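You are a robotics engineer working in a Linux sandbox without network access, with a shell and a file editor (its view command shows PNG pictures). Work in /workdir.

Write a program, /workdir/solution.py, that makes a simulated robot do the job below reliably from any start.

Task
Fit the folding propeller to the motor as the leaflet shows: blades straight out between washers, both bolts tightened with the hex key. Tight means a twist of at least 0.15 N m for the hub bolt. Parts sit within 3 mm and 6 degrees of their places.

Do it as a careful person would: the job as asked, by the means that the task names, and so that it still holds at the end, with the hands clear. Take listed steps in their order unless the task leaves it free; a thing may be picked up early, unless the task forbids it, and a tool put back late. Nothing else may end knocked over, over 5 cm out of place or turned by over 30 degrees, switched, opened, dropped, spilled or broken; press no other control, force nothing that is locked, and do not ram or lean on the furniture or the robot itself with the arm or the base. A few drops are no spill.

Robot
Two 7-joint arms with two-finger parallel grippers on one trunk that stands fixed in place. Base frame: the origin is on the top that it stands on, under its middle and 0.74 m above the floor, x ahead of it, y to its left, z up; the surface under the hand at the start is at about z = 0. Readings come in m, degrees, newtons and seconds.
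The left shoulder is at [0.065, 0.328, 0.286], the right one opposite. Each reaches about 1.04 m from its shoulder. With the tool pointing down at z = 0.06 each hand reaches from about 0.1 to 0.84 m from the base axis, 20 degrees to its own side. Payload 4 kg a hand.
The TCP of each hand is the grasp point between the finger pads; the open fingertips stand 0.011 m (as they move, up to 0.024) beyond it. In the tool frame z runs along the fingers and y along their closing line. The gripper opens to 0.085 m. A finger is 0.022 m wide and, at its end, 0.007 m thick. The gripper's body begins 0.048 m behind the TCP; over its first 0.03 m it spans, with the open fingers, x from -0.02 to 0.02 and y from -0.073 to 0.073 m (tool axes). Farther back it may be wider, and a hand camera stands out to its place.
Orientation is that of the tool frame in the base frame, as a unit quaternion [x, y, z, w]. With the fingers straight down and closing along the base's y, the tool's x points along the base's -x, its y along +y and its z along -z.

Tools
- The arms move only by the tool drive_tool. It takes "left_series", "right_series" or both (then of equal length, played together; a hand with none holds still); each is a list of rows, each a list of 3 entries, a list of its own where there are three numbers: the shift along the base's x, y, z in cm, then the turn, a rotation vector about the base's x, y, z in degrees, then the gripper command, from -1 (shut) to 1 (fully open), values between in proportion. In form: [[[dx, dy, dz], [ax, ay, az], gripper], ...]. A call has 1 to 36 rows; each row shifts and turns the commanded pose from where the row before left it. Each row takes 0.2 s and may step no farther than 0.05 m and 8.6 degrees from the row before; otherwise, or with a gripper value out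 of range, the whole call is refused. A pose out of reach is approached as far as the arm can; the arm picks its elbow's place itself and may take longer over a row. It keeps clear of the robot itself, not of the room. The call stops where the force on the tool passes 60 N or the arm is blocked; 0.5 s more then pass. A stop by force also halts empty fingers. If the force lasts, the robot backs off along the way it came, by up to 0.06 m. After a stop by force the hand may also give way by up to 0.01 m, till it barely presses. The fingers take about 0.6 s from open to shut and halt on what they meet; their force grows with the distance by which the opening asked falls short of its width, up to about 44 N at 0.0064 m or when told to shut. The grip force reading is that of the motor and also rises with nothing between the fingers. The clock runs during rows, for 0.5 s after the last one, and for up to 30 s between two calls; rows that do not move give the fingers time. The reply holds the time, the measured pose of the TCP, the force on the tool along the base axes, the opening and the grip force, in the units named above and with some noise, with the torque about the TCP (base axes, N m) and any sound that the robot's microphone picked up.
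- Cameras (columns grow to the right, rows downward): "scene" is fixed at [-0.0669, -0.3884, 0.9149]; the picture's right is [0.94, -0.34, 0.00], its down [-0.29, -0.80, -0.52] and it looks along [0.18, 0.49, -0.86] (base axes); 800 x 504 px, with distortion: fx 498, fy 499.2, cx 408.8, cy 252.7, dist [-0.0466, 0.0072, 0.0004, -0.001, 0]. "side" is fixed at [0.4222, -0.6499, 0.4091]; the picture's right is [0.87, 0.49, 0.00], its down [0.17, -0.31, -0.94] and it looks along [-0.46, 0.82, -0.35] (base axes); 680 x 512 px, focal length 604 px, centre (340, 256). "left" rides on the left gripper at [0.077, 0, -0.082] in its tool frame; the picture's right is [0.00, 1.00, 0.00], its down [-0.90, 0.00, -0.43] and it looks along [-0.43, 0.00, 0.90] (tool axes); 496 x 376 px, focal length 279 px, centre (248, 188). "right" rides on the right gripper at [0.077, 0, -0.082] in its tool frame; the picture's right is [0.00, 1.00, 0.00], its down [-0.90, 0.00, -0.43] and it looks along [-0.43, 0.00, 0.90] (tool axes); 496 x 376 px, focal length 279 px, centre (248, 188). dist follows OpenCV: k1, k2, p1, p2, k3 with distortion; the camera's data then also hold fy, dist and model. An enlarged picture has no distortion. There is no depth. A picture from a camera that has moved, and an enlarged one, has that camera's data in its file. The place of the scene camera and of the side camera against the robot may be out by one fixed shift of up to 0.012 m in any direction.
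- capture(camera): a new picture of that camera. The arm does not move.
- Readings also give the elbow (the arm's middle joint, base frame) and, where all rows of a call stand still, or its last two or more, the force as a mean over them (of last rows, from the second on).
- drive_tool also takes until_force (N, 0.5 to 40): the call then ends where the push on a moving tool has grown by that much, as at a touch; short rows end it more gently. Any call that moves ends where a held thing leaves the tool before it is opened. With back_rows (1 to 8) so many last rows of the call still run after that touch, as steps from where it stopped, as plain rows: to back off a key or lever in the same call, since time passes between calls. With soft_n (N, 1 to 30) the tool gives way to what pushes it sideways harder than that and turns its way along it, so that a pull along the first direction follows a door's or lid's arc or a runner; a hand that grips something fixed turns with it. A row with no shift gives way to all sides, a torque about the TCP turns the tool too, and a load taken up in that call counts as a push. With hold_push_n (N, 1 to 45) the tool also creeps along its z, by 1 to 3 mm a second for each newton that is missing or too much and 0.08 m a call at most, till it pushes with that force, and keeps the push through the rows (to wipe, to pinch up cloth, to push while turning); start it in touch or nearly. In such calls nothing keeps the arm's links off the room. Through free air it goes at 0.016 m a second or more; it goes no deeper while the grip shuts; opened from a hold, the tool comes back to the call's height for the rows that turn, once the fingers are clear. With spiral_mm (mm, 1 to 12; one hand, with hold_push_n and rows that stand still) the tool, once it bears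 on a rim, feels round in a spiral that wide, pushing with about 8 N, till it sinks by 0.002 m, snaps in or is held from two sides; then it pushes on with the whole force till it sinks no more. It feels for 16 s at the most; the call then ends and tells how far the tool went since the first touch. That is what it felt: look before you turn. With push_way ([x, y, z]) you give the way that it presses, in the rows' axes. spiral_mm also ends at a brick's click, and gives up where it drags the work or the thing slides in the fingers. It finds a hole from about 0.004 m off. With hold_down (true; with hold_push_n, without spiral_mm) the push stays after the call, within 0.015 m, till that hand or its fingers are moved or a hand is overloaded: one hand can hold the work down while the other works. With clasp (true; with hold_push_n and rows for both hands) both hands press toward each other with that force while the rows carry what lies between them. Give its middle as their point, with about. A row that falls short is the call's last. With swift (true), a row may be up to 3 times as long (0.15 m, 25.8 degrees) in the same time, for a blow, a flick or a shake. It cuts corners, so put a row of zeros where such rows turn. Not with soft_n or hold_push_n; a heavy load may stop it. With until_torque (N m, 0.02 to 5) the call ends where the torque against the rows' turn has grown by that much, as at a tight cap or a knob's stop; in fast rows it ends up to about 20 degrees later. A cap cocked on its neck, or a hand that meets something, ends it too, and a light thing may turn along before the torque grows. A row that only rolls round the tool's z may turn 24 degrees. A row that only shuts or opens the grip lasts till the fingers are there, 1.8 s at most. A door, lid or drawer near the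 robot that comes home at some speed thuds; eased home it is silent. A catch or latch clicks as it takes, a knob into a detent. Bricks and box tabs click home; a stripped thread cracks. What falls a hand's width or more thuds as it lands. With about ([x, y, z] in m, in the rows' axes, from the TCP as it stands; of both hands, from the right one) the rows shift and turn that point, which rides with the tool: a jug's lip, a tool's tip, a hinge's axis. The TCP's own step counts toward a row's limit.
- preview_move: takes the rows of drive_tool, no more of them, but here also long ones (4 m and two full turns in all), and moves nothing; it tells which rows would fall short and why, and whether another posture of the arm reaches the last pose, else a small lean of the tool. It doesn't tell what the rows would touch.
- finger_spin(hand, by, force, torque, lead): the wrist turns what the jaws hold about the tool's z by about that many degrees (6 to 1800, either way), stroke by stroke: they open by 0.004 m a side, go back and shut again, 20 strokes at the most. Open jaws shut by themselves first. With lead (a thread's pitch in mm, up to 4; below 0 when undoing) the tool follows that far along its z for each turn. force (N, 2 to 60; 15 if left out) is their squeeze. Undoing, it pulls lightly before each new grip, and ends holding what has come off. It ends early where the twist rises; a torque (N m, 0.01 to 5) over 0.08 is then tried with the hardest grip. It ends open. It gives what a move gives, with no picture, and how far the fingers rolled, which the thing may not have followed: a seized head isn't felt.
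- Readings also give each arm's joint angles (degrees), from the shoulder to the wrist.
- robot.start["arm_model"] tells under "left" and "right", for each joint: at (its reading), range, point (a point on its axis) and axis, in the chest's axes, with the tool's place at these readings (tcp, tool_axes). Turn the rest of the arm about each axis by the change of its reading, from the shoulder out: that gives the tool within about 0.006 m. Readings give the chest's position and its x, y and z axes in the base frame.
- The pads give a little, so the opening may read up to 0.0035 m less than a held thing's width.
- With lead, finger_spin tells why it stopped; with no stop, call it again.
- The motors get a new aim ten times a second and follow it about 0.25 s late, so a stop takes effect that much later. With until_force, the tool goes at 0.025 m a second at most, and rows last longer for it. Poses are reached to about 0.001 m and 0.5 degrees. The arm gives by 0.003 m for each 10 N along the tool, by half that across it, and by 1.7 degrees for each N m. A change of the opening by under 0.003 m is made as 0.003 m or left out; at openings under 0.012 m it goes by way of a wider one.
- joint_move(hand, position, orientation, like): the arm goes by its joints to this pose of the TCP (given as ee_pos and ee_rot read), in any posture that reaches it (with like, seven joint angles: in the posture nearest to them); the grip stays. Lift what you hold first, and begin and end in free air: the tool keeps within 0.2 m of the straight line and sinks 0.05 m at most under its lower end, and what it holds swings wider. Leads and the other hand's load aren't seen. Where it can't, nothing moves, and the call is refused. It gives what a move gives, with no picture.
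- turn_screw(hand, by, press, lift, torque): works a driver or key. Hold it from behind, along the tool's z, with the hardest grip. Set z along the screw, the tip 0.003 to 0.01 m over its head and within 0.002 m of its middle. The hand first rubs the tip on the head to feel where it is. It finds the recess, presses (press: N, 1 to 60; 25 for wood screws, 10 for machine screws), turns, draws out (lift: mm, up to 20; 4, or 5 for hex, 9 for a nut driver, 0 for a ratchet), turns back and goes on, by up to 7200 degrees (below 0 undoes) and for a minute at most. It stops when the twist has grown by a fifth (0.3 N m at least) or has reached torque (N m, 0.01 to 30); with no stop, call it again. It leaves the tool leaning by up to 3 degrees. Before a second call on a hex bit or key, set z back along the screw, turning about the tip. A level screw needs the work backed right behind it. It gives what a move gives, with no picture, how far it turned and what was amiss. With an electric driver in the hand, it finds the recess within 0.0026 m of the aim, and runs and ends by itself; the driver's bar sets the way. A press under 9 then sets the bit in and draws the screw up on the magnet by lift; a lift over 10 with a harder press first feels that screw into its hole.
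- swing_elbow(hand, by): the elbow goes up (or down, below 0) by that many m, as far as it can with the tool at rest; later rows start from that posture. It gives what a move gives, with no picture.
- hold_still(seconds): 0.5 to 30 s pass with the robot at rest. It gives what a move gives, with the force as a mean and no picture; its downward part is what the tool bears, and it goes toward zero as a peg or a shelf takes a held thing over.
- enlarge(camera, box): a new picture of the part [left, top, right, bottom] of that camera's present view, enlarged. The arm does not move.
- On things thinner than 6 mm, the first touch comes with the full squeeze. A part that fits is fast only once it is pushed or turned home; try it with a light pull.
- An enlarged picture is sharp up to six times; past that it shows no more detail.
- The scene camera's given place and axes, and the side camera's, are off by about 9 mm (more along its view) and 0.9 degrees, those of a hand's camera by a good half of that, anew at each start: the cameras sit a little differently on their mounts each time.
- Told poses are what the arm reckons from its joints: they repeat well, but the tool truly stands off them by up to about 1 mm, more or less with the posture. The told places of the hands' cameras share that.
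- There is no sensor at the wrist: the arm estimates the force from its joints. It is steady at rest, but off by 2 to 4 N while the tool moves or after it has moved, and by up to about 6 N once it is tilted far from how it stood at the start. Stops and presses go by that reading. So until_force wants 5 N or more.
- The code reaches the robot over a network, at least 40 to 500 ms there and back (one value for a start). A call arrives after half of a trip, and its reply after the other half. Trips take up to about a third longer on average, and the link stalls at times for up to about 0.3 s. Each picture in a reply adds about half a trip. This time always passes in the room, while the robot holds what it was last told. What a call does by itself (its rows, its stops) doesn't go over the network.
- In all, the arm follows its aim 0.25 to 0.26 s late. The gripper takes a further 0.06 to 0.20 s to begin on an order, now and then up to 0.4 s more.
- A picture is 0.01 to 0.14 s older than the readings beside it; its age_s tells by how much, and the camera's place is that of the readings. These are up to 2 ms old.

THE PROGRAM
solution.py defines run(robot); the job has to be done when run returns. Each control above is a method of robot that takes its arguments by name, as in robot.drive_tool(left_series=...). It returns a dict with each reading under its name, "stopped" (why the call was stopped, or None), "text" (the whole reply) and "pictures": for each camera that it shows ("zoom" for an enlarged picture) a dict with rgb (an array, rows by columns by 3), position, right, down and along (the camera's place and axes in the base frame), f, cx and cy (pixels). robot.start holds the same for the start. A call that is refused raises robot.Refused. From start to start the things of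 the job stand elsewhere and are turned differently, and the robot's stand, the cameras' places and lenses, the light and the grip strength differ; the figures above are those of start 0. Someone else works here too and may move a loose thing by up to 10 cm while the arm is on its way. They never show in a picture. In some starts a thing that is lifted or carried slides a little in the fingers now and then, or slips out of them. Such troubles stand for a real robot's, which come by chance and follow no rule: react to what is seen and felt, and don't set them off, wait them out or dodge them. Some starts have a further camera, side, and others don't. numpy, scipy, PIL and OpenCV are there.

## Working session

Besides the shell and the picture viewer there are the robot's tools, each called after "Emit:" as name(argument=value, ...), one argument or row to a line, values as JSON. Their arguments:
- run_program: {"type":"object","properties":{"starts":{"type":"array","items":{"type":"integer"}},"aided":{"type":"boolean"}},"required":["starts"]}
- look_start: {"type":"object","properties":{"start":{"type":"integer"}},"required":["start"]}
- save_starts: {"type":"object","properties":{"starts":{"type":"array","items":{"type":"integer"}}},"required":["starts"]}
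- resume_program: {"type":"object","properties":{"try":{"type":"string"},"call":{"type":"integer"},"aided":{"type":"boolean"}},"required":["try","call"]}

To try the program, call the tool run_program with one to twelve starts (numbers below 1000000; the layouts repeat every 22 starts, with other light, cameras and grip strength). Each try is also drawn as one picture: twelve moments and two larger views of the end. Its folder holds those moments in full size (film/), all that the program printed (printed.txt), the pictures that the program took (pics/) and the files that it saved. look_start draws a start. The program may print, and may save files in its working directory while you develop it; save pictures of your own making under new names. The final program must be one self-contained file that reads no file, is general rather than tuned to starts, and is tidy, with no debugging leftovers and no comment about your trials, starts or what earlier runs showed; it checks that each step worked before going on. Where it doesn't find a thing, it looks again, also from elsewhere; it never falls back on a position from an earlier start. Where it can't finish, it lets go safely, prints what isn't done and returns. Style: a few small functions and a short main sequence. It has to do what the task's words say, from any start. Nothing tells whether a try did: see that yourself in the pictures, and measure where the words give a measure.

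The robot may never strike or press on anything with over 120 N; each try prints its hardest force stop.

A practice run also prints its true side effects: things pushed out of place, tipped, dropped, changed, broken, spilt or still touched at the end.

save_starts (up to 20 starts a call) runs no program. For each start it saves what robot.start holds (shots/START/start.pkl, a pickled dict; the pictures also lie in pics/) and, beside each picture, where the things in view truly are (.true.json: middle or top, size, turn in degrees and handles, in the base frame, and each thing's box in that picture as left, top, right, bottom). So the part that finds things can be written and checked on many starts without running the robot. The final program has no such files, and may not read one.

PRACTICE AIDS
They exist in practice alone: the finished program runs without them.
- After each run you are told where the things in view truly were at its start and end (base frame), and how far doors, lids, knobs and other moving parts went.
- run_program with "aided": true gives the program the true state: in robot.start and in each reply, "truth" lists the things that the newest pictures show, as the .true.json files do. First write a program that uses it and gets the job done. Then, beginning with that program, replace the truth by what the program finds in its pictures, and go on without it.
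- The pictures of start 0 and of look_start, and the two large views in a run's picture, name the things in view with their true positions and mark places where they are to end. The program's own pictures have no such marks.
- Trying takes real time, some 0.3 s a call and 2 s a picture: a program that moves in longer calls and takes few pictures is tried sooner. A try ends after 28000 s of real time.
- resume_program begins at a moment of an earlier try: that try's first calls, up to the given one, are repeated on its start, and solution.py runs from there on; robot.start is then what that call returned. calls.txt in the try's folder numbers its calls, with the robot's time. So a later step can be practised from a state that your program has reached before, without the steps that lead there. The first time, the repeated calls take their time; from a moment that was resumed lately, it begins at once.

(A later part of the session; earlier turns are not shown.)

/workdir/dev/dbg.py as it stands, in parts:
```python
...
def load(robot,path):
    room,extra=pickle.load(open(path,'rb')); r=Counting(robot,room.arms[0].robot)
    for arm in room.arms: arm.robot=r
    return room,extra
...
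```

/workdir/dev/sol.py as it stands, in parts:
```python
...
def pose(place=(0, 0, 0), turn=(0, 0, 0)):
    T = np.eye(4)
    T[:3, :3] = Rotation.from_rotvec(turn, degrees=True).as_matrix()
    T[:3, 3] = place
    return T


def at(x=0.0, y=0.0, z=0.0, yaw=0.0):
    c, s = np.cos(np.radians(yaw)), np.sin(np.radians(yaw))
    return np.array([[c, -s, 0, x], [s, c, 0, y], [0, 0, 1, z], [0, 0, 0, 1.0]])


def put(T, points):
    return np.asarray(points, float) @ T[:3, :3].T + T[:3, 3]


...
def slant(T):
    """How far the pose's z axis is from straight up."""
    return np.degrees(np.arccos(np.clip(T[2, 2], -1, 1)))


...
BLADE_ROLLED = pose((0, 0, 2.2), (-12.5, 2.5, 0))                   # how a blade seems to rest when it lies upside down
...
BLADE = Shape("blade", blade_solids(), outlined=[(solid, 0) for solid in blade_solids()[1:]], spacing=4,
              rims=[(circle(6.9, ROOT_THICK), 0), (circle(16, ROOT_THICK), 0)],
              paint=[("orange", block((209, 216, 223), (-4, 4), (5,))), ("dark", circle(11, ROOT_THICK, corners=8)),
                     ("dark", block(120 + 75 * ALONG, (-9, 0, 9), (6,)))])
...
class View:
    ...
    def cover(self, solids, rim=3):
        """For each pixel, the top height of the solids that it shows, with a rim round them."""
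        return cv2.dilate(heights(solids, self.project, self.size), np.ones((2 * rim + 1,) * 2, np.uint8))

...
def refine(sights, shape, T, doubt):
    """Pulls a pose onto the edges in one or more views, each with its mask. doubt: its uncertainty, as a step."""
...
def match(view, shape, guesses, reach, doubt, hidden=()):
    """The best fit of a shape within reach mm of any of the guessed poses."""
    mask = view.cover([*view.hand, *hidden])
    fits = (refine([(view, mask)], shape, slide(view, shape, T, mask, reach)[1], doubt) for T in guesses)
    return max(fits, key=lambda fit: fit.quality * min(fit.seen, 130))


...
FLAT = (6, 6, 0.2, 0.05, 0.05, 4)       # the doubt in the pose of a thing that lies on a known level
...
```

```bash
cd /workdir; for d in runs/058_*; do echo $d; awk '/STEP 0/,0' $d/trace.txt | grep -v -e search -e feel -e 'gap' -e found -e STEP -e fallen -e ' pick ' -e look_again -e 'set_down : a'| cut -c1-120; done
```

```text
runs/058_start0
[68]  set l m-6.9 t-62 yaw2 at [263. 663. 219.]
[88] TEXT heard: thud
[105]    #31 round blade 5 face False slant 0 TRUE-seen [-1.7  0.8 -5.3] yaw -0.4 tilt 168.0
[113]  set l m-0.9 t25 yaw-20 at [108. 762.   0.]
[133]    #34 round blade 5 face False slant 0 TRUE-seen [-1.3 -0.5 -5.3] yaw -0.4 tilt 168.0
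[150]  set l m-10.3 t-67 yaw36 at [212. 764. 219.]
[168] TEXT heard: thud
[190]    #37 round blade 5 face True slant 0 TRUE-seen [-2.   0.2  0.7] yaw -0.5 tilt 0.0
[200]  set l m-4.2 t-67 yaw12 at [308. 703. 219.]
[218] TEXT heard: thud
[241]    #42 round blade 5 face False slant 0 TRUE-seen [-1.3  0.2 -5.3] yaw -0.2 tilt 168.0
[249]  set l m-0.9 t25 yaw-9 at [ 88. 785.   0.]
[269]    #45 round blade 5 face False slant 0 TRUE-seen [-1.1  0.2 -5.3] yaw -0.5 tilt 168.0
[280]  set l m-5.8 t-62 yaw8 at [263. 761. 219.]
[298] TEXT heard: thud
[315]    #48 round blade 5 face True slant 0 TRUE-seen [-2.   0.1  0.7] yaw 0.0 tilt 0.0
[326]  set l m-0.9 t25 yaw12 at [ 221. -291.    0.]
[351]    #51 round clamp plate 5 face True slant 0 TRUE-seen [ 0.4  0.8 -0.1] yaw -0.1 tilt 0.0
[362]  set l m-3.1 t-62 yaw-154 at [ 201. -280.   44.]
[391]    #54 round clamp plate 5 face False slant 0 TRUE-seen [ 0.5  1.3 -0.1] yaw 0.3 tilt 180.0
[398]  set l m-5.1 t-62 yaw-47 at [ 255. -288.   44.]
[429]    #57 round clamp plate 5 face True slant 0 TRUE-seen [ 0.4  1.2 -0.2] yaw -0.1 tilt 0.0
[445]  set r m-6.5 t-62 yaw86 at [ 345. -120.   44.]
[485]    #60 round clamp plate 5 face False slant 0 TRUE-seen [-0.1 -0.1 -0. ] yaw -0.6 tilt 180.0
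[494]  set r m-7.0 t-57 yaw-134 at [ 272. -262.   44.]
[522]    #63 round clamp plate 5 face True slant 0 TRUE-seen [-0.9  0.7  0. ] yaw 0.4 tilt 0.0
runs/058_start12
[53]  set r m-8.4 t-57 yaw-22 at [ 225. -720.  219.]
[71] TEXT heard: thud
[88]    #18 round blade 5 face True slant 0 TRUE-seen [ 1.1 -0.7 -5.3] yaw -0.1 tilt 168.0
[100]  set r m-6.4 t-67 yaw-121 at [ 109. -766.  219.]
[100]    no level route
[102]    no level route
[114] TEXT heard: thud
[131]    #21 round blade 5 face True slant 0 TRUE-seen [ 0.3 -0.7  0.7] yaw 0.5 tilt 0.0
[140]  set r m-3.9 t-57 yaw-150 at [ 128. -739.  219.]
[158] TEXT heard: thud
[175]    #24 round blade 5 face False slant 0 TRUE-seen [ 0.4  0.3 -5.3] yaw -0.1 tilt 168.0
[183]  set r m-8.4 t-57 yaw23 at [ 211. -680.  219.]
[201] TEXT heard: thud
[218]    #27 round blade 5 face True slant 0 TRUE-seen [-0.   0.2  0.7] yaw 0.1 tilt 0.0
[228]  set r m-3.3 t-62 yaw-102 at [ 273. -306.   44.]
[236] !! in travel : the right arm finds no free way
[236]  set r m-5.2 t50 yaw96 at [ 251. -201.   -0.]
[261]    #30 round clamp plate 5 face True slant 0 TRUE-seen [ 0.1 -1.5  0.1] yaw 0.2 tilt 0.0
[271]  set r m-3.3 t-62 yaw-89 at [ 275. -334.   44.]
[304]    #33 round clamp plate 5 face False slant 0 TRUE-seen [ 0.5 -1.1  0.1] yaw -0.5 tilt 180.0
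[315]  set r m-3.3 t-62 yaw-92 at [ 271. -302.   44.]
[350]    #36 round clamp plate 5 face True slant 0 TRUE-seen [ 0.1 -0.7  0.1] yaw -0.3 tilt 0.0
[361]  set r m-3.3 t-62 yaw-177 at [ 166. -497.   44.]
[389]    #39 round clamp plate 5 face False slant 0 TRUE-seen [0.6 0.  0. ] yaw 0.3 tilt 180.0
runs/058_start9
[53]  set r m-0.7 t25 yaw-177 at [ 275. -738.    0.]
[76]    #14 round blade 5 face True slant 0 TRUE-seen [-0.6  0.   0.7] yaw -0.2 tilt 0.0
[100]    #17 round blade 5 face True slant 0 TRUE-seen [-0.8 -1.1  0.7] yaw -0.3 tilt 0.0
[109]  set r m-1.2 t25 yaw-137 at [ 308. -543.    0.]
[132]    #20 round blade 5 face True slant 0 TRUE-seen [ 0.1 -0.2  0.7] yaw 0.5 tilt 0.0
[140]  set r m-4.4 t-67 yaw-130 at [ 211. -667.  219.]
[156] TEXT heard: thud
[173]    #23 round blade 5 face False slant 0 TRUE-seen [-0.2 -0.6 -5.3] yaw 0.1 tilt 168.0
[182]  set r m-5.6 t-57 yaw-132 at [ 218. -659.  219.]
[199] TEXT heard: thud
[216]    #26 round blade 5 face True slant 0 TRUE-seen [-0.9 -0.9  0.7] yaw -0.6 tilt 0.0
[226]  set r m-8.1 t-57 yaw-145 at [ 169. -625.  219.]
[260]    #29 round blade 5 face False slant 0 TRUE-seen [ 0.5 -0.3 -5.3] yaw -0.4 tilt 168.0
```

```bash
cd /workdir; awk '/flip clamp/,0' runs/058_start9/trace.txt | head -14 | cut -c1-150; cd dev; cat > o9.py <<'E'
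import pickle,glob,sol,dbg
from sol import *
for f in sorted(glob.glob('../runs/05[7-9]*/dbg/*_round.pkl')):
    views,shape,T,truth,P,face=pickle.load(open(f,'rb'))
    if shape is not BLADE or slant(P)>1: continue
    t=min([t for t in truth if 'blade' in t['name']],key=lambda t:norm(1000*np.array(t['centre'])-put(P,(110,0,5))))
    q=np.array([[match(v,BLADE,[P@S],6,FLAT).quality for v in views] for S in (at(),BLADE_ROLLED)])
    sights=[(v,v.cover(v.hand)) for v in views]
    rolls=[]
    for S in (at(),BLADE_ROLLED):
        fit=refine(sights,BLADE,P@S,(5,5,5,10,10,4)); rolls+=[np.degrees(np.arcsin(fit.pose[2,1])),fit.quality]
    print(f[8:-10],t['tilt'],(100*(q[0]-q[1])).round().astype(int),'sum %.2f'%(q[0]-q[1]).sum(),'q %.2f'%q.max(0).mean(),np.round(rolls,2),'f%.0f'%views[0].focal)
E
python3 o9.py
```

```text
[260] STEP 0 flip clamp plate 0 t 0
[260]  pick clamp plate r m-6.5 t50 yaw157 at [322.  -5.   0.] w 34 46.0
[268]    #30 look_again clamp plate q0.84 n232 [ 1.4  0.8 -0.2  0.   0.  -1.2] TRUE-seen [0.5 0.2 0.2] yaw -0.3 tilt 0.0
[270]    feel True short 5.4 F [-0. -1. -1.] 
[271] !! in pick : the fingers met something above the clamp plate
[271] STEP 1 flip clamp plate 0 t 0
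[271]  pick clamp plate r m-5.5 t50 yaw155 at [324.  -4.  -0.] w 34 46.0
[273]    #31 look_again clamp plate q0.84 n233 [-0.2  0.3 -0.2  0.   0.   0. ] TRUE-seen [ 0.7 -0.1  0.3] yaw -0.4 tilt 0.0
[275]    feel True short 5.1 F [ 1.  0. -1.] 
[276] !! in pick : the fingers met something above the clamp plate
[276] STEP 2 flip clamp plate 0 t 0
[276]  pick clamp plate r m-5.7 t50 yaw155 at [323.  -4.  -0.] w 34 46.0
[278]    #32 look_again clamp plate q0.87 n232 [ 0.3 -0.1 -0.1  0.   0.  -0.1] TRUE-seen [0.4 0.  0.5] yaw -0.2 tilt 0.0
[280]    feel True short 6.2 F [ 0.  2. -3.] 
057_start0/dbg/021 168 [  6 -12 -17  -9 -16] sum -0.49 q 0.76 [ -7.28   0.74 -13.73   0.72] f365
057_start0/dbg/024 168 [  9   0 -12  -1  -7] sum -0.10 q 0.76 [ -5.83   0.68 -11.65   0.73] f382
057_start0/dbg/027 168 [ -3  -7 -22   4  -3] sum -0.31 q 0.82 [-5.85  0.78 -9.02  0.79] f340
057_start0/dbg/030 0 [ 6 -2 27 10  9] sum 0.49 q 0.87 [ 0.94  0.85 -2.01  0.82] f332
057_start0/dbg/036 0 [ 6 22 31 37 26] sum 1.22 q 0.94 [-0.96  0.87 -1.46  0.86] f456
057_start4/dbg/012 0 [11 12 34  5 14] sum 0.75 q 0.90 [-0.3   0.91 -0.64  0.92] f335
057_start4/dbg/018 0 [ 5 18 27 15 17] sum 0.83 q 0.88 [-1.07  0.85 -1.59  0.85] f349
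057_start9/dbg/013 0 [ 8 23 24 23 11] sum 0.89 q 0.88 [-1.41  0.89 -1.79  0.89] f442
057_start9/dbg/019 168 [-17 -16  -3 -18 -22] sum -0.76 q 0.79 [ -5.95   0.74 -10.97   0.74] f494
057_start9/dbg/022 0 [11 13 14 31  3] sum 0.72 q 0.83 [1.17 0.87 0.53 0.86] f433
058_start0/dbg/031 168 [  6  -3   2  -5 -10] sum -0.09 q 0.80 [-5.96  0.72 -9.79  0.73] f376
058_start0/dbg/034 168 [ -7   8 -19  -4  -3] sum -0.26 q 0.81 [-6.44  0.79 -9.38  0.8 ] f345
058_start0/dbg/037 0 [10  1 25 14 25] sum 0.76 q 0.86 [1.05 0.84 0.43 0.84] f355
058_start0/dbg/042 168 [  0 -11  -1  -4 -12] sum -0.28 q 0.78 [-5.95  0.76 -9.46  0.77] f370
058_start0/dbg/045 168 [ -2  -3 -13  -1  -5] sum -0.24 q 0.81 [-6.66  0.82 -8.08  0.82] f335
058_start0/dbg/048 0 [ 7  7 19  2  4] sum 0.39 q 0.86 [ 0.04  0.85 -0.47  0.85] f334
058_start12/dbg/018 168 [ 3 11 -2 10 -3] sum 0.18 q 0.71 [ -4.34   0.66 -10.49   0.71] f335
058_start12/dbg/021 0 [ 9 14 29 27 16] sum 0.96 q 0.85 [ 3.14  0.78 -1.58  0.75] f412
058_start12/dbg/024 168 [ -6  -3  -4 -11   9] sum -0.15 q 0.77 [-5.26  0.75 -7.31  0.76] f356
058_start12/dbg/027 0 [ 6 15 25  9 13] sum 0.68 q 0.86 [ 0.56  0.84 -0.21  0.84] f350
058_start9/dbg/014 0 [-1  2 -2 -4 30] sum 0.25 q 0.87 [ 0.63  0.84 -0.33  0.83] f334
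058_start9/dbg/017 0 [-1 12  8 -2 27] sum 0.45 q 0.84 [1.25 0.85 0.36 0.85] f335
058_start9/dbg/020 0 [ 4 -2 27 17 11] sum 0.57 q 0.85 [-1.71  0.85 -2.51  0.85] f406
058_start9/dbg/023 168 [ -5  -2  -1  -6 -36] sum -0.51 q 0.81 [ -7.29   0.78 -10.98   0.75] f462
058_start9/dbg/026 0 [ 9  3 27 27  7] sum 0.73 q 0.86 [ 0.7   0.83 -1.89  0.82] f440
058_start9/dbg/029 168 [-10 -21 -11   7 -19] sum -0.54 q 0.80 [-10.01   0.79 -12.7    0.76] f448
```

```bash
cd /workdir; ls dev dev/src; wc -l dev/src/*.py; ls runs | tail -5
```

```text
dev:
__pycache__
arg.txt
b1.py
b2.py
b3.py
b4.py
b5.py
build.py
c1.py
c2.py
c3.py
c4.py
c5.py
c6.py
c7.py
c8.py
c9.py
cal8.npy
calL.npy
calR.npy
dbg.py
e_tmp.py
ed.py
fake.py
fit.py
flip.py
full.py
fullstress.py
g1.py
k1.py
k2.py
k3.py
k4.py
k5.py
k6.py
kin.py
ks.sh
l1.py
l2.py
l3.py
l4.py
lib.py
m1.py
m2.py
motors.pkl
o1.py
o2.py
o3.py
o4.py
o5.py
o6.py
o7.py
o8.py
o9.py
ov.py
p1.py
p2.py
p3.py
p4.py
p5.py
p6.py
r1.py
r2.py
res.sh
s1.py
s2.py
s3.py
s4.py
s5.py
s6.py
s7.py
sk.sh
sol.py
src
src_bak1
src_bak2
src_bak3
src_bak4
src_bak5
src_bak6
stress.py
t1.py
t2.py
t3.py
t4.py
tr.py
v1.py
w1.py
x1.py

dev/src:
a_geometry.py
b_shapes.py
c_pictures.py
d_arms.py
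e_room.py
f_planning.py
g_finding.py
h_handling.py
i_key.py
j_main.py
  168 dev/src/a_geometry.py
  159 dev/src/b_shapes.py
  178 dev/src/c_pictures.py
  209 dev/src/d_arms.py
  145 dev/src/e_room.py
  301 dev/src/f_planning.py
  249 dev/src/g_finding.py
  258 dev/src/h_handling.py
  140 dev/src/i_key.py
   73 dev/src/j_main.py
 1880 total
057_start4
057_start9
058_start0
058_start12
058_start9
```

```bash
cd /workdir; cat dev/src/g_finding.py
```

```text
# ---------------------------------------------------------------- finding

LOOKOUTS = [[(190, 620, 480), (190, 130, 480)],       # for the left arm
            [(290, 760, 450), (300, 330, 480), (60, 560, 500), (70, 110, 520)]]
FLAT = (6, 6, 0.2, 0.05, 0.05, 4)       # the doubt in the pose of a thing that lies on a known level


def lookout(room, arm, place):
    """The best posture that has the arm's camera look down from a place, between its merit and the arm. Or None."""
    space, options = Space(room, arm, 15), []
    for yaw, lean in product(range(0, 360, 45), (0, -12)):
        bonus = 3 * arm.busy + lean / 4 - 6 * np.sqrt(np.sin(np.radians(yaw / 2)))
        found = postures_for(space, [at(*place, yaw) @ pointing_down(25.6 + lean) @ at(*-arm.mount[:3, 3])], OPEN)
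        options += [(merit + bonus - effort(posture, arm.joints) / 2, posture, arm) for merit, posture in found]
    return finest(options)


def outlooks(room, near=None):
    """Takes a camera to one lookout after another, first to those round a place. Yields its arm at each."""
    close = [] if near is None else [(room.arms, at(*near[:2]) @ (*p, 1)) for p in ((0, 0, 300), *circle(120, 320, corners=4))]
    far = [([arm], np.multiply(place, (1, side, 1)))
           for places in LOOKOUTS for arm, side in zip(room.arms, (1, -1)) for place in places]
    for arms, place in close + far:
        if found := finest(lookout(room, arm, place[:3]) for arm in arms):
            _, posture, arm = found
            arm.jaws(OPEN)
            travel(room, arm, posture)
            yield arm


def masked(room, view):
    view.hand += room.robot_solids()
    return view


def doubt_in(shape, T):
    """The doubt in the pose of a thing at rest. Where it is level, its height and slant are known."""
    level = any(abs(slant(T) - slant(S)) < 0.4 for S in (at(), BOLT_LYING, BOLT_TIPPED, KEY_LYING))
    turn = 4 if shape.spins is not ROUND else 10 if slant(T) > 30 and shape is BOLT else 0.01
    return (*FLAT[:5], turn) if level else (6, 6, 2 if shape.spins is ROUND else 5, 4, 4, turn)


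def laid_out(view, shape, poses, pixel, solids):
    """The poses on the bare table, each shifted so that the pixel shows the thing's middle.

    They rest on the solids there, but not on those that stand higher over them than a step.
    """
    level, middle, found = view.sample(view.cover(solids, 0), pixel[None, None].round()).item(), shape.points.mean(0), {}
    for T, step in product(poses, (2, 14)):
        S = at(z=level) @ T
        for _ in range(2):
            ceiling = put(S, shape.points)[:, 2].min() + step
            S = at(*(view.ground(pixel, put(S, middle)[2]) - put(T, middle))[:2]) @ T
            S = rested(put(S, shape.points), [solid for solid in solids if solid[:, 2].max() < ceiling]) @ S
        found[S.round(2).tobytes()] = S
    return list(found.values())


def blobs(room, view, shape):
    """The middles of the patches of a shape's first colour that are as large as a fingernail and not accounted for."""
    colour, marks = shape.paint[0]
    known = view.cover([solid for thing in room.every(shape) for solid in thing.solids()])
    _, _, stats, middles = cv2.connectedComponentsWithStats((view.colours[colour] * (known == 0)).astype(np.uint8))
    for pixel, area in zip(middles[1:], stats[1:, 4]):
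        place = view.ground(pixel, marks[0, 2])
        if 150 < area / view.scale(place) ** 2 < 4000 and room.on_table(place):
            yield pixel


def painted_things(room, views, shape):
    """The poses at which the views show a painted shape standing on the table, the clearest first."""
    turns, mark, fits = np.array([at(z=TRAY_TOP * (shape is KEY), yaw=yaw) for yaw in range(0, 360, 3)]), shape.paint[0][1].mean(0), []
    for view, pixel in [(view, pixel) for view in views for pixel in blobs(room, view, shape)]:
        poses = at(*view.ground(pixel, put(turns[0], mark)[2])[:2]) @ turns @ at(*-mark[:2])
        if agreement(views, shape, poses).max() > 0.65:
            score, T = best_painted(views, shape, poses, (3, 3, 0, 0, 0, 1))
            fit = max((match(view, shape, [T], 5, FLAT) for view in views), key=lambda fit: fit.quality * min(fit.seen, 100))
            if score > 0.75 and fit.quality > 0.6:
                fits.append((score + fit.quality, fit.pose))
    return [T for _, T in sorted(fits, key=lambda fit: -fit[0])]


def best_lean(views, shape, T):
    """The best fit in several views, at any slant, that leaves a shape's first colour about where the pose T has it."""
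    sights, mark = [(view, view.cover(view.hand)) for view in views], at(*shape.paint[0][1].mean(0))
    leans = product(range(-48, 49, 8 if shape is KEY else 24), (0, -4, 4))
    guesses = [T @ mark @ pose(turn=(roll, pitch, 0)) @ inv(mark) for roll, pitch in leans]
    for _ in range(3):
        fit = max((refine(sights, shape, S, (5, 5, 5, 10, 10, 4)) for S in guesses), key=lambda fit: fit.quality)
        guesses = [fit.pose]
    level = refine(sights, shape, at(*fit.pose[:2, 3], TRAY_TOP * (shape is KEY), heading(fit.pose[:, 0])), FLAT)
    return level if level.quality > fit.quality - 0.1 and fit.pose[2, 3] < 12 else fit


def fallen_things(room, views, shape):
    """Yields the poses, at any height and slant, at which two or more views show a painted shape."""
    mark = shape.paint[0][1].mean(0)
    turns = np.array([at(yaw=yaw) @ pose(turn=(0, pitch, 0)) for yaw in range(0, 360, 4) for pitch in range(-32, 33, 8)])
    for pixel in blobs(room, views[-1], shape):
        poses = np.vstack([at(*views[-1].ground(pixel, z)) @ turns @ at(*-mark) for z in range(4, 220, 5)])
        lowest = (poses[:, 2, :3] @ shape.points[::20].T).min(1) + poses[:, 2, 3]
        score, T = best_painted(views, shape, poses[(lowest > -8) & (lowest < 95)], (3, 3, 3, 1, 1, 1))
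        if score > 0.7 and (fit := best_lean(views, shape, T)).quality > 0.6:
            yield fit.pose


def look_round(room, thing):
    """Measures a large thing from all sides, and tells a blade's or the plate's faces apart."""
    points, lying = put(thing.pose, thing.shape.points), thing.is_fallen()
    views = [masked(room, arm.zoom(points, 40)) for arm in islice(outlooks(room, thing.middle()), 5)]
    shape, turned = (FALLEN_KEY, KEY_LYING) if lying else (thing.shape, at())
    thing.pose = best_lean(views, shape, thing.pose @ inv(turned)).pose @ turned
    if shape is PLATE:
        thing.face_up = all(agreement([view], BLANK_FACE, thing.pose[None]) < 0.85 for view in views)
    elif shape is BLADE and room.room_round(thing, [thing.pose]) > 4:
        thing.pose = at(*thing.pose[:2, 3], 0, heading(thing.pose[:, 0]))
        votes = [sum(match(view, BLADE, [thing.pose @ T], 6, FLAT).quality for view in views) for T in (at(), BLADE_ROLLED)]
        thing.face_up = bool(votes[0] > votes[1])
    elif shape is BLADE:
        thing.face_up = None        # only on the bare table does it show


def find_leaflet(room, views):
    """The leaflet stands behind the motor, on the side to which the tray has the key."""
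    behind = at(*room.the(RIG).pose[:3, 3], heading(room.the(TRAY).pose[:, 0]))
    poses = [behind @ at(*DICE.uniform((40, -220, 0, -35), (320, 220, 0, 35))) for _ in range(20000)]
    score, T = best_painted(views, LEAFLET, poses, (14, 14, 0, 0, 0, 4))
    return [T] if score > 0.7 else []


def table_outline(views):
    """The corners of the green top, as far as the views show it."""
    pixels = [np.argwhere(cv2.erode(view.colours["green"], np.ones((7, 7))))[::7, ::-1] for view in views]
    return cv2.convexHull(np.float32([view.ground(p, 0)[:2] for view, some in zip(views, pixels) for p in some]))


def survey(room):
    """Looks the table over from above, till all the large things are found."""
    large, views = (RIG, TRAY, KEY, BLADE, PLATE), []
    for arm in outlooks(room):
        views.append(masked(room, arm.snap()))
        if len(views) < 4:
            continue
        room.table = table_outline(views)
        for shape in filter(room.lacks, large):
            room.add(shape, painted_things(room, views, shape))
        if room.every(RIG) and room.every(TRAY) and room.lacks(LEAFLET):
            room.add(LEAFLET, find_leaflet(room, views))
        if not any(map(room.lacks, (*large, LEAFLET))):
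            break
    if any(map(room.lacks, (RIG, TRAY, LEAFLET))):
        raise Trouble("the motor, the tray and the leaflet are not all to be seen")
    room.unknown = 45.0


def spots(view, mask, size):
    """The pixels where something of about this size is whiter than its ground, the plainest first."""
    span, white = size * view.scale(view.ground(view.centre, 0)), view.rgb.min(2)
    odd = cv2.subtract(white, cv2.medianBlur(white, 2 * int(1.2 * span) + 1)).astype(np.float32)
    odd = cv2.GaussianBlur(odd * (mask == 0), (0, 0), span / 3)
    peaks = np.argwhere((odd == cv2.dilate(odd, np.ones((int(span / 1.5),) * 2))) & (odd > 2))
    return sorted(peaks[:, ::-1].astype(float), key=lambda p: -odd[int(p[1]), int(p[0])])[:8]


def is_empty(view, sleeve):
    """An empty sleeve shows its black bore."""
    top = sleeve @ at(z=SLEEVE_TOP - TRAY_TOP)
    inside = view.brightness(put(top, np.vstack([circle(radius, 0) for radius in (1, 2, 3, 4)])))
    return np.percentile(inside, 20) < 0.65 * np.median(view.brightness(put(top, circle(12, 0))))


def likeness(view, shape, fit, mask):
    """How surely a fit shows a washer or a bolt: both are lighter than the ground round them."""
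    light, shade = (np.median(view.brightness(put(fit.pose, marks))) for _, marks in shape.paint)
    lighter, in_sight = min(light / shade - 1, 0.5), view.shows(put(fit.pose, shape.points), mask).mean()
    return (min(fit.quality, 0.35 + 1.5 * lighter) + lighter / 4) * min(1, in_sight / 0.8)


def stray_fit(view, shape, pixel, solids):
    """The likeliest pose in which a washer or a bolt has come to rest about a pixel, after its likeness."""
    if shape is BOLT:
        poses = [at(yaw=yaw) @ T for yaw in ROUND for T in (BOLT_LYING, BOLT_TIPPED)] + [pose((0, 0, BOLT_LONG), (180, 0, 0))]
    else:
        poses = [at()] + [at(yaw=yaw) @ pose((0, 0, 5.6), (0, 22, 0)) for yaw in ROUND[::3]]
    poses = laid_out(view, shape, poses, pixel, solids)
    mask = view.cover(view.hand + [solid for solid in solids if solid[:, 2].max() > poses[0][2, 3] + 7])
    trials = sorted((slide(view, shape, T, mask, 7) for T in poses), key=lambda trial: -trial[0])
    fits = [refine([(view, mask)], shape, T, doubt_in(shape, T)) for _, T in trials[:10]]
    fits = [(likeness(view, shape, fit, mask) + 0.06 * (slant(fit.pose) < 1), fit) for fit in fits]
    sure, fit = max(fits, key=lambda f: f[0] + f[1].quality - 0.5 * (slant(f[1].pose) > 150))     # a bolt's head alone fits any way up
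    return sure, fit.pose


def small_things(room, arm, view, shape):
    """Yields the poses of the washers or bolts that an enlarged view shows: the seated ones, then the stray ones."""
    seats = [room.the(TRAY).pose @ T for T in (PEGS if shape is WASHER else SLEEVES)]
    seats += [plate.pose @ T for plate in room.every(PLATE) for T in HOLES if plate.step and shape is BOLT]
    for seat in seats:
        fit = match(view, shape, [seat], 3, FLAT)
        if fit.quality > 0.75 and fit.seen > 20 and (shape is WASHER or not is_empty(view, seat)):
            yield fit.pose
    known = [solid for other in (WASHER, BOLT, LEAFLET) for thing in room.every(other) for solid in thing.solids()]
    pixels = spots(view, view.cover(view.hand + known), 30 if shape is WASHER else 18)
    strays = [stray_fit(view, shape, pixel, room.solids()) for pixel in pixels if room.on_table(view.ground(pixel, 5))]
    for sure, T in sorted(strays, key=lambda stray: -stray[0]):
        if sure > 0.5:
            place = Thing(shape, T).middle()
            close = arm.zoom(place, 40)
            sure, T = stray_fit(close, shape, close.project(place), room.solids())
            if sure > 0.6:
                yield T


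def search(room, shape, near):
    """Looks for the lacking things of a shape, first about a place, then all over the table."""
    views, known = [], len(room.things)
    for arm in outlooks(room, near):
        whole = masked(room, arm.snap())
        views = [*views[-2:], whole]
        if shape in (WASHER, BOLT):
            for tile in sorted(product((-1, 0, 1), repeat=2), key=norm):
                place = whole.ground(whole.centre + tile * whole.size / 3, 0) if any(tile) else near
                if room.lacks(shape) and room.on_table(place, -60):
                    room.add(shape, small_things(room, arm, masked(room, arm.zoom(place, 115)), shape))
        elif len(views) > 1:
            room.add(shape, fallen_things(room, views, shape))
            room.add(KEY, (T @ KEY_LYING for T in fallen_things(room, views, FALLEN_KEY)))
        if not room.lacks(shape):
            break
    else:
        raise Trouble(f"a {shape.name} is nowhere to be seen")
    for thing in room.things[known:] if shape not in (WASHER, BOLT) else ():
        look_round(room, thing)


def survey_tray(room):
    """Measures the tray from close by, and finds the washers and bolts."""
    tray = room.the(TRAY)
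    arm = next(outlooks(room, put(tray.pose, (-85, 0, 0))))
    view = masked(room, arm.zoom(put(tray.pose, (-85, 0, TRAY_TOP)), 115))
    fit = match(view, TRAY, [tray.pose], 12, FLAT)
    if fit.quality > 0.6:
        tray.pose = fit.pose
    for shape in (WASHER, BOLT):
        room.add(shape, small_things(room, arm, view, shape))
    for shape in filter(room.lacks, COUNT):
        search(room, shape, tray.middle())
```

```bash
cd /workdir; cat dev/src/h_handling.py dev/src/j_main.py
```

```text
# ---------------------------------------------------------------- handling

ASIDE = np.array([at(*shift) for radius in (20, 40, 60) for shift in circle(radius, 0, corners=12)])
PECKS = [(0, 0)] * 2 + [tuple(p[:2]) for r in (1, 2, 3) for p in circle(0.9 * r, 0, corners=6 * r)]


def close_up(arm, thing):
    """An enlarged picture of a thing, or of a blade's root."""
    points = thing.shape.points
    return arm.zoom(put(thing.pose, points[points[:, 0] < 70]), 20 if thing.shape is BOLT else 13)


def look_again(room, arm, thing):
    """Measures a thing anew from close by."""
    arm.jaws(LOOKING)
    shape, view, others = thing.shape, close_up(arm, thing), room.solids(but=thing)
    if shape in (WASHER, BOLT) and slant(thing.pose) > 3:
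        (sure, T), least = stray_fit(view, shape, view.project(thing.middle()), others), 0.4
    else:
        hidden, doubt = [solid for solid in others if solid[:, 2].max() > thing.middle()[2]], doubt_in(shape, thing.pose)
        rolled = BLADE_ROLLED if shape is BLADE and thing.face_up is False else at()
        guesses = [at(z=z) @ thing.pose @ rolled for z in ((0, -6, 6) if doubt[2] > 2 else (0,))]
        fit = match(view, shape, guesses, 8, doubt, hidden)
        sure, T, least = fit.quality, fit.pose @ inv(rolled), 0.75 if shape is BOLT else 0.6
    if sure < least:
        raise Lost(thing)
    thing.pose = T


def feel_down(arm, depth):
    """Lowers the hand till it, or what it holds, touches. Tells whether it did within the depth."""
    return bool(arm.move(at(z=-depth) @ arm.aim, stride=1.5, until_force=7))


def pick(room, thing, stop):
    """Takes a part up. Gives the stop at which it can be put back."""
    arm, grip = stop.arm, stop.grasp
    arm.jaws(LOOKING)
    travel(room, arm, stop.posture)
    look_again(room, arm, thing)
    change = min((step_between(stop.pose, thing.pose @ at(yaw=spin)) for spin in thing.shape.spins), key=lambda s: norm(s[3:]))
    if norm(change[:3]) > 9 or norm(change[3:]) > 12:
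        raise Trouble(f"the {thing.shape.name} has moved")
    thing.pose = nudged(stop.pose, change)
    tool = thing.pose @ inv(grip.in_hand)
    arm.jaws(grip.opening)
    try:
        arm.move(at(z=14) @ tool)
        touched = feel_down(arm, 14 + grip.delve)
        if touched and arm.tool[2, 3] > tool[2, 3] + 2.5:
            raise Trouble(f"the fingers met something above the {thing.shape.name}")
        if touched and thing.shape is WASHER:
            arm.move(at(z=-1.5) @ arm.tool)         # or the fingertips would ride up over it
        arm.jaws(*(33, 30, 27, 24) * (thing.shape is WASHER), 0)       # snapped at, a washer jumps away
        if abs(arm.gap + 1 - grip.width) > 4:
            arm.jaws(grip.opening)
            raise Lost(thing)
        arm.part, arm.in_hand, arm.least_gap, thing.step = thing, inv(arm.tool) @ thing.pose, arm.gap - 4, None
        return stop._replace(pose=at(z=grip.drop) @ arm.held)
    finally:
        arm.move(at(z=RISE) @ tool)


def marks_of(base):
    return put(base.pose, np.vstack([loop for loop, _ in MARKS[base.shape].rims]))


def base_at(room, T):
    """The thing that has a seat at the pose T, or None for a plain place."""
    bases = [plate for plate in room.every(PLATE) if plate.step] + [room.the(RIG), room.the(TRAY)]
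    return next((base for base in bases if norm(marks_of(base)[:, :2] - T[:2, 3], axis=1).min() < 25), None)


def seat_on(base, T):
    """The pose T in the frame of a base, centred on the hole or post that it is meant for."""
    seat = inv(base.pose) @ T
    for centre in (loop.mean(0)[:2] for loop, _ in MARKS[base.shape].rims):
        if norm(centre - seat[:2, 3]) < 8:
            seat[:2, 3] = centre
    return seat


def free_poses(room, arm, poses):
    """Those of the poses, all close by, to which the hand can bring what it holds."""
    space = Space(room, arm, without=arm.part)
    return (T for T in poses if space.on_the_way(arm.chain.polished(arm.joints[None], T @ inv(arm.in_hand))) > 3)


def vantage(room, arm, marks, T):
    """A pose near T for the held part, at which the camera sees the marks past it."""
    view, part = arm.wide_view, arm.part

    def sight(S):
        tool = S @ inv(arm.in_hand)
        view.camera = tool @ arm.mount
        solids = [put(tool, solid) for solid in finger_solids(arm.gap)] + part.shape.placed(S) + room.solids(but=part)
        return min(view.shows(marks + (0, 0, 0.5), view.cover(solids, 1)).mean(), 0.45) - distance(S, T) / 400

    return next(free_poses(room, arm, takewhile(lambda S: S is not T, sorted([T, *(ASIDE @ T)], key=sight, reverse=True))), T)


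def check_hold(arm):
    """Measures how the part sits in the fingers."""
    shape = arm.part.shape
    lean, turn = 0.3 if shape is BOLT else 3, 0.01 if shape.spins is ROUND else 2
    fit = match(close_up(arm, arm.part), shape, [arm.held], 8, (3, 3, 0.1, lean, lean, turn))
    if fit.quality > 0.5:
        arm.in_hand = inv(arm.tool) @ fit.pose


def check_key_hold(room, arm, T):
    """The same for the key, which may have swung or slid. Its dark tip needs a place near T with plain ground behind it."""
    sight = (arm.held - arm.tool @ arm.mount)[:3, 3]
    clutter = np.vstack([put(thing.pose, thing.shape.points) for thing in room.things if thing is not arm.part])
    clutter, fits = clutter[clutter[:, 2] > 12], []
    shifts = [pose((0, 0, KEY_LONG - 12 - slip), (0, swing, 0)) @ at(z=12 - KEY_LONG)
              for slip, swing in product((0, 4, 8), np.arange(-15, 16, 1.5))]
    plainest = sorted(ASIDE @ T, key=lambda S: -norm(np.cross(clutter - S[:3, 3], sight), axis=1).min())
    for S in [*islice(free_poses(room, arm, plainest), 4), T]:
        arm.bring(S)
        fit = match(close_up(arm, arm.part), HELD_KEY, arm.held @ np.array(shifts), 8, (3, 3, 2, 3, 3, 2))
        fits.append((fit.quality, inv(arm.tool) @ fit.pose))
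        if fit.quality > 0.88:
            break
    arm.in_hand = finest([(0.7, arm.in_hand), *fits])[1]


def line_up(room, arm, base, seat):
    """Measures the held part and the base that has its seat. Gives the height at which it is clear of the base."""
    goal, marks = base.pose @ seat, marks_of(base)
    marks = marks[norm(marks[:, :2] - goal[:2, 3], axis=1) < (70 if base.shape is not TRAY else 10)]
    clear = max(marks[:, 2].max() - goal[2, 3], 0) + 4
    above = at(z=clear + 4) @ goal
    arm.bring(vantage(room, arm, marks, above))
    view = arm.zoom(marks.mean(0), np.ptp(marks[:, :2], axis=0).max() / 2 + 18)
    fit = match(view, MARKS[base.shape], [base.pose], 6, (4, 4, 0.05, 0.01, 0.01, 0.5), room.solids(but=base))
    if fit.quality > 0.6:
        base.pose = fit.pose
    if arm.part.shape is KEY:
        check_key_hold(room, arm, above)
    else:
        check_hold(arm)
    return clear


def lower_onto(room, arm, goal):
    """Lowers the held part to its goal, feeling round for the seat where it catches. Gives the goal as found."""
    base = base_at(room, goal)
    if not base:
        arm.bring(at(z=14) @ goal)
        feel_down(arm, 15)
        return goal
    seat = seat_on(base, goal)
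    for attempt, peck in enumerate(PECKS):
        if attempt in (0, 1, 8, 20):
            clear = line_up(room, arm, base, seat)
        above = at(*peck, clear) @ base.pose @ seat
        arm.bring(above)
        feel_down(arm, clear + 1)
        if arm.held[2, 3] < goal[2, 3] + max(1.8, 0.4 * (clear - 4)):
            return base.pose @ seat
        arm.bring(above)
    raise Trouble(f"the {arm.part.shape.name} does not go onto its seat")


def set_down(room, stop):
    arm, part = stop.arm, stop.arm.part
    travel(room, arm, stop.posture)
    height, goal = arm.tool[2, 3], stop.pose
    try:
        with suppress(Lost):        # it may have dropped into its seat
            goal = lower_onto(room, arm, goal)
            for T in way_on(part.shape, goal, stop.grasp)[0]:
                arm.move(T)
        part.pose, arm.part = at(z=-stop.grasp.drop) @ goal, None
        arm.jaws(stop.grasp.opening)
        for T in way_on(part.shape, goal, stop.grasp)[1]:
            arm.move(T)
    finally:
        arm.rise_to(height)
    if not part.face_up:
        raise Lost(part)        # it has to be looked at from all sides
    look_again(room, arm, part)


def carry(room, thing, move):
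    """Takes a part from one stop to another. If it can't be set down there, it goes back."""
    back = pick(room, thing, move.first)
    try:
        set_down(room, move.second)
    except Trouble:
        if back.arm.part:
            set_down(room, back)
        raise


def drag(room, thing):
    """Presses the shut fingertips on a part that can't be grasped where it is, and draws it into the open."""
    arm, posture, tool, shift = plan_drag(room, thing)
    outside = at(*shift[:2], 6) @ tool
    arm.jaws(0)
    travel(room, arm, posture)
    arm.move(outside)
    if not arm.move(at(z=6) @ tool, stride=5, until_force=12):
        feel_down(arm, 18)
        arm.move(at(z=-1.5) @ arm.tool)
        arm.move(at(*shift) @ arm.aim, stride=5, until_force=20)
    arm.move(outside)
    arm.rise_to(tool[2, 3] + RISE)
    thing.pose = at(*shift) @ thing.pose
    raise Lost(thing)


def next_places(room, thing, goal):
    """Where a part may go next: to its goal, or to where it is stood up, turned over or looked at first."""
    if thing.is_fallen() and thing.shape is KEY:
        return [goal @ at(yaw=yaw) for yaw in range(0, 180, 30)]
    if thing.is_fallen():
        sleeves = [room.the(TRAY).pose @ T for T in SLEEVES]
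        return [T for T in sleeves if all(distance(T, bolt.pose) > 5 for bolt in room.every(BOLT))]
    if thing.face_up:
        return [goal]
    return [T if thing.face_up is None else on_end(thing.shape, T) for T in resting_places(room, thing)]


def check_seat(room, thing, step):
    """Marks a part as fitted if it was last seen in the step's seat. Tells whether it was."""
    goal = room.the(step.base).pose @ step.seat
    turn = min(norm(step_between(goal, thing.pose @ at(yaw=spin))[3:]) for spin in thing.shape.spins)
    if distance(goal, thing.pose) < (4 if thing.shape is KEY else 2.5) and turn < {BLADE: 1.5, PLATE: 3}.get(thing.shape, 10):
        thing.step = step.number
    return thing.step == step.number


def is_in_the_way(room, thing):
    """Whether a part lies on the motor's stand."""
    x, y, _ = put(inv(room.the(RIG).pose) @ thing.pose, thing.shape.points).T
    return ((abs(x) < 200) & (abs(y) < 52)).any()


def fit_part(room, step):
    """Moves a loose part to its seat, or a step toward it. One that has fallen on the motor comes first."""
    goal = room.the(step.base).pose @ step.seat
    loose = sorted((thing for thing in room.every(step.shape) if not thing.step),
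                   key=lambda thing: distance(thing.pose, goal) + 30 * slant(thing.pose))
    loose = [thing for thing in loose if is_in_the_way(room, thing) and room.setbacks < 8] or loose
    if check_seat(room, loose[0], step):
        return
    for thing in loose:
        if move := plan_move(room, thing, next_places(room, thing, goal)):
            carry(room, thing, move)
            check_seat(room, thing, step)
            return
    if step.shape in LYING and not loose[-1].is_fallen():
        raise Trouble(f"neither arm can bring a {step.shape.name} to its place")
    drag(room, loose[-1])


# ---------------------------------------------------------------- main

Step = namedtuple("Step", "words work number shape base seat")
KEY_STEP = 10       # follows the nine parts


def stack():
    """The leaflet's parts in their order: each with the thing that it goes on, and its seat there."""
    z = BAR_TOP
    for shape, thick in ((WASHER, WASHER_THICK), (BLADE, ROOT_THICK), (WASHER, WASHER_THICK)):
        yield from ((shape, RIG, at(yaw=yaw) @ at(POST, 0, z)) for yaw in (0, 180))
        z += thick
    yield PLATE, RIG, at(z=z)
    yield from ((BOLT, PLATE, hole) for hole in HOLES)


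def open_steps(room):
    """What is still to do, in its order."""
    key = (KEY_STEP, KEY, TRAY, room.key_seat)
    steps = [Step(f"fit a {part[0].name}", fit_part, number, *part) for number, part in enumerate(stack(), 1)]
    steps = [step for step in [*steps, Step("put the key in its tube", fit_part, *key)]
             if all(thing.step != step.number for thing in room.things)]
    return steps + [Step("tighten a bolt", key_round, *key)] * (2 - sum(bolt.tight for bolt in room.every(BOLT)))


def work(room):
    """Takes step after step, tries again what fails, and searches for what gets lost on the way."""
    fewest = np.inf
    while steps := open_steps(room):
        room.setbacks, fewest = room.setbacks + 1 if len(steps) >= fewest else 0, min(fewest, len(steps))
        if room.setbacks > 15 or any(arm.part for arm in room.arms):
            raise Trouble(f"it does not work to {steps[0].words}")
        try:
            steps[0].work(room, steps[0])
        except Lost as lost:
            room.things.remove(lost.thing)
            search(room, lost.thing.shape, lost.thing.middle())
        except Trouble as trouble:
            print(f"Trying again: {trouble}.")


def get_ready(room):
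    for arm in room.arms:
        arm.rise_to(400)
    for arm in room.arms:
        arm.calibrate()
    survey(room)
    survey_tray(room)
    key = room.the(KEY)
    key.step, room.key_seat = KEY_STEP, at(z=TRAY_TOP, yaw=heading((inv(room.the(TRAY).pose) @ key.pose)[:, 0]))


def clear_away(room):
    """Lowers whatever is still in a hand till it rests, lets go, and parks the arms."""
    for arm in room.arms:
        if arm.part:
            height, arm.part = arm.tool[2, 3], None
            arm.move(at(z=-height) @ arm.tool, stride=20, until_force=7)
            arm.jaws(arm.gap + 12)
            arm.rise_to(height)
    for arm in room.arms:
        if arm.busy:
            travel(room, arm, PARKED)


def run(robot):
    room = Room(robot)
    try:
        get_ready(room)
        work(room)
    except Trouble as trouble:
        print(f"Stopped: {trouble}. Not done: {', '.join(step.words for step in open_steps(room))}.")
    clear_away(room)
```

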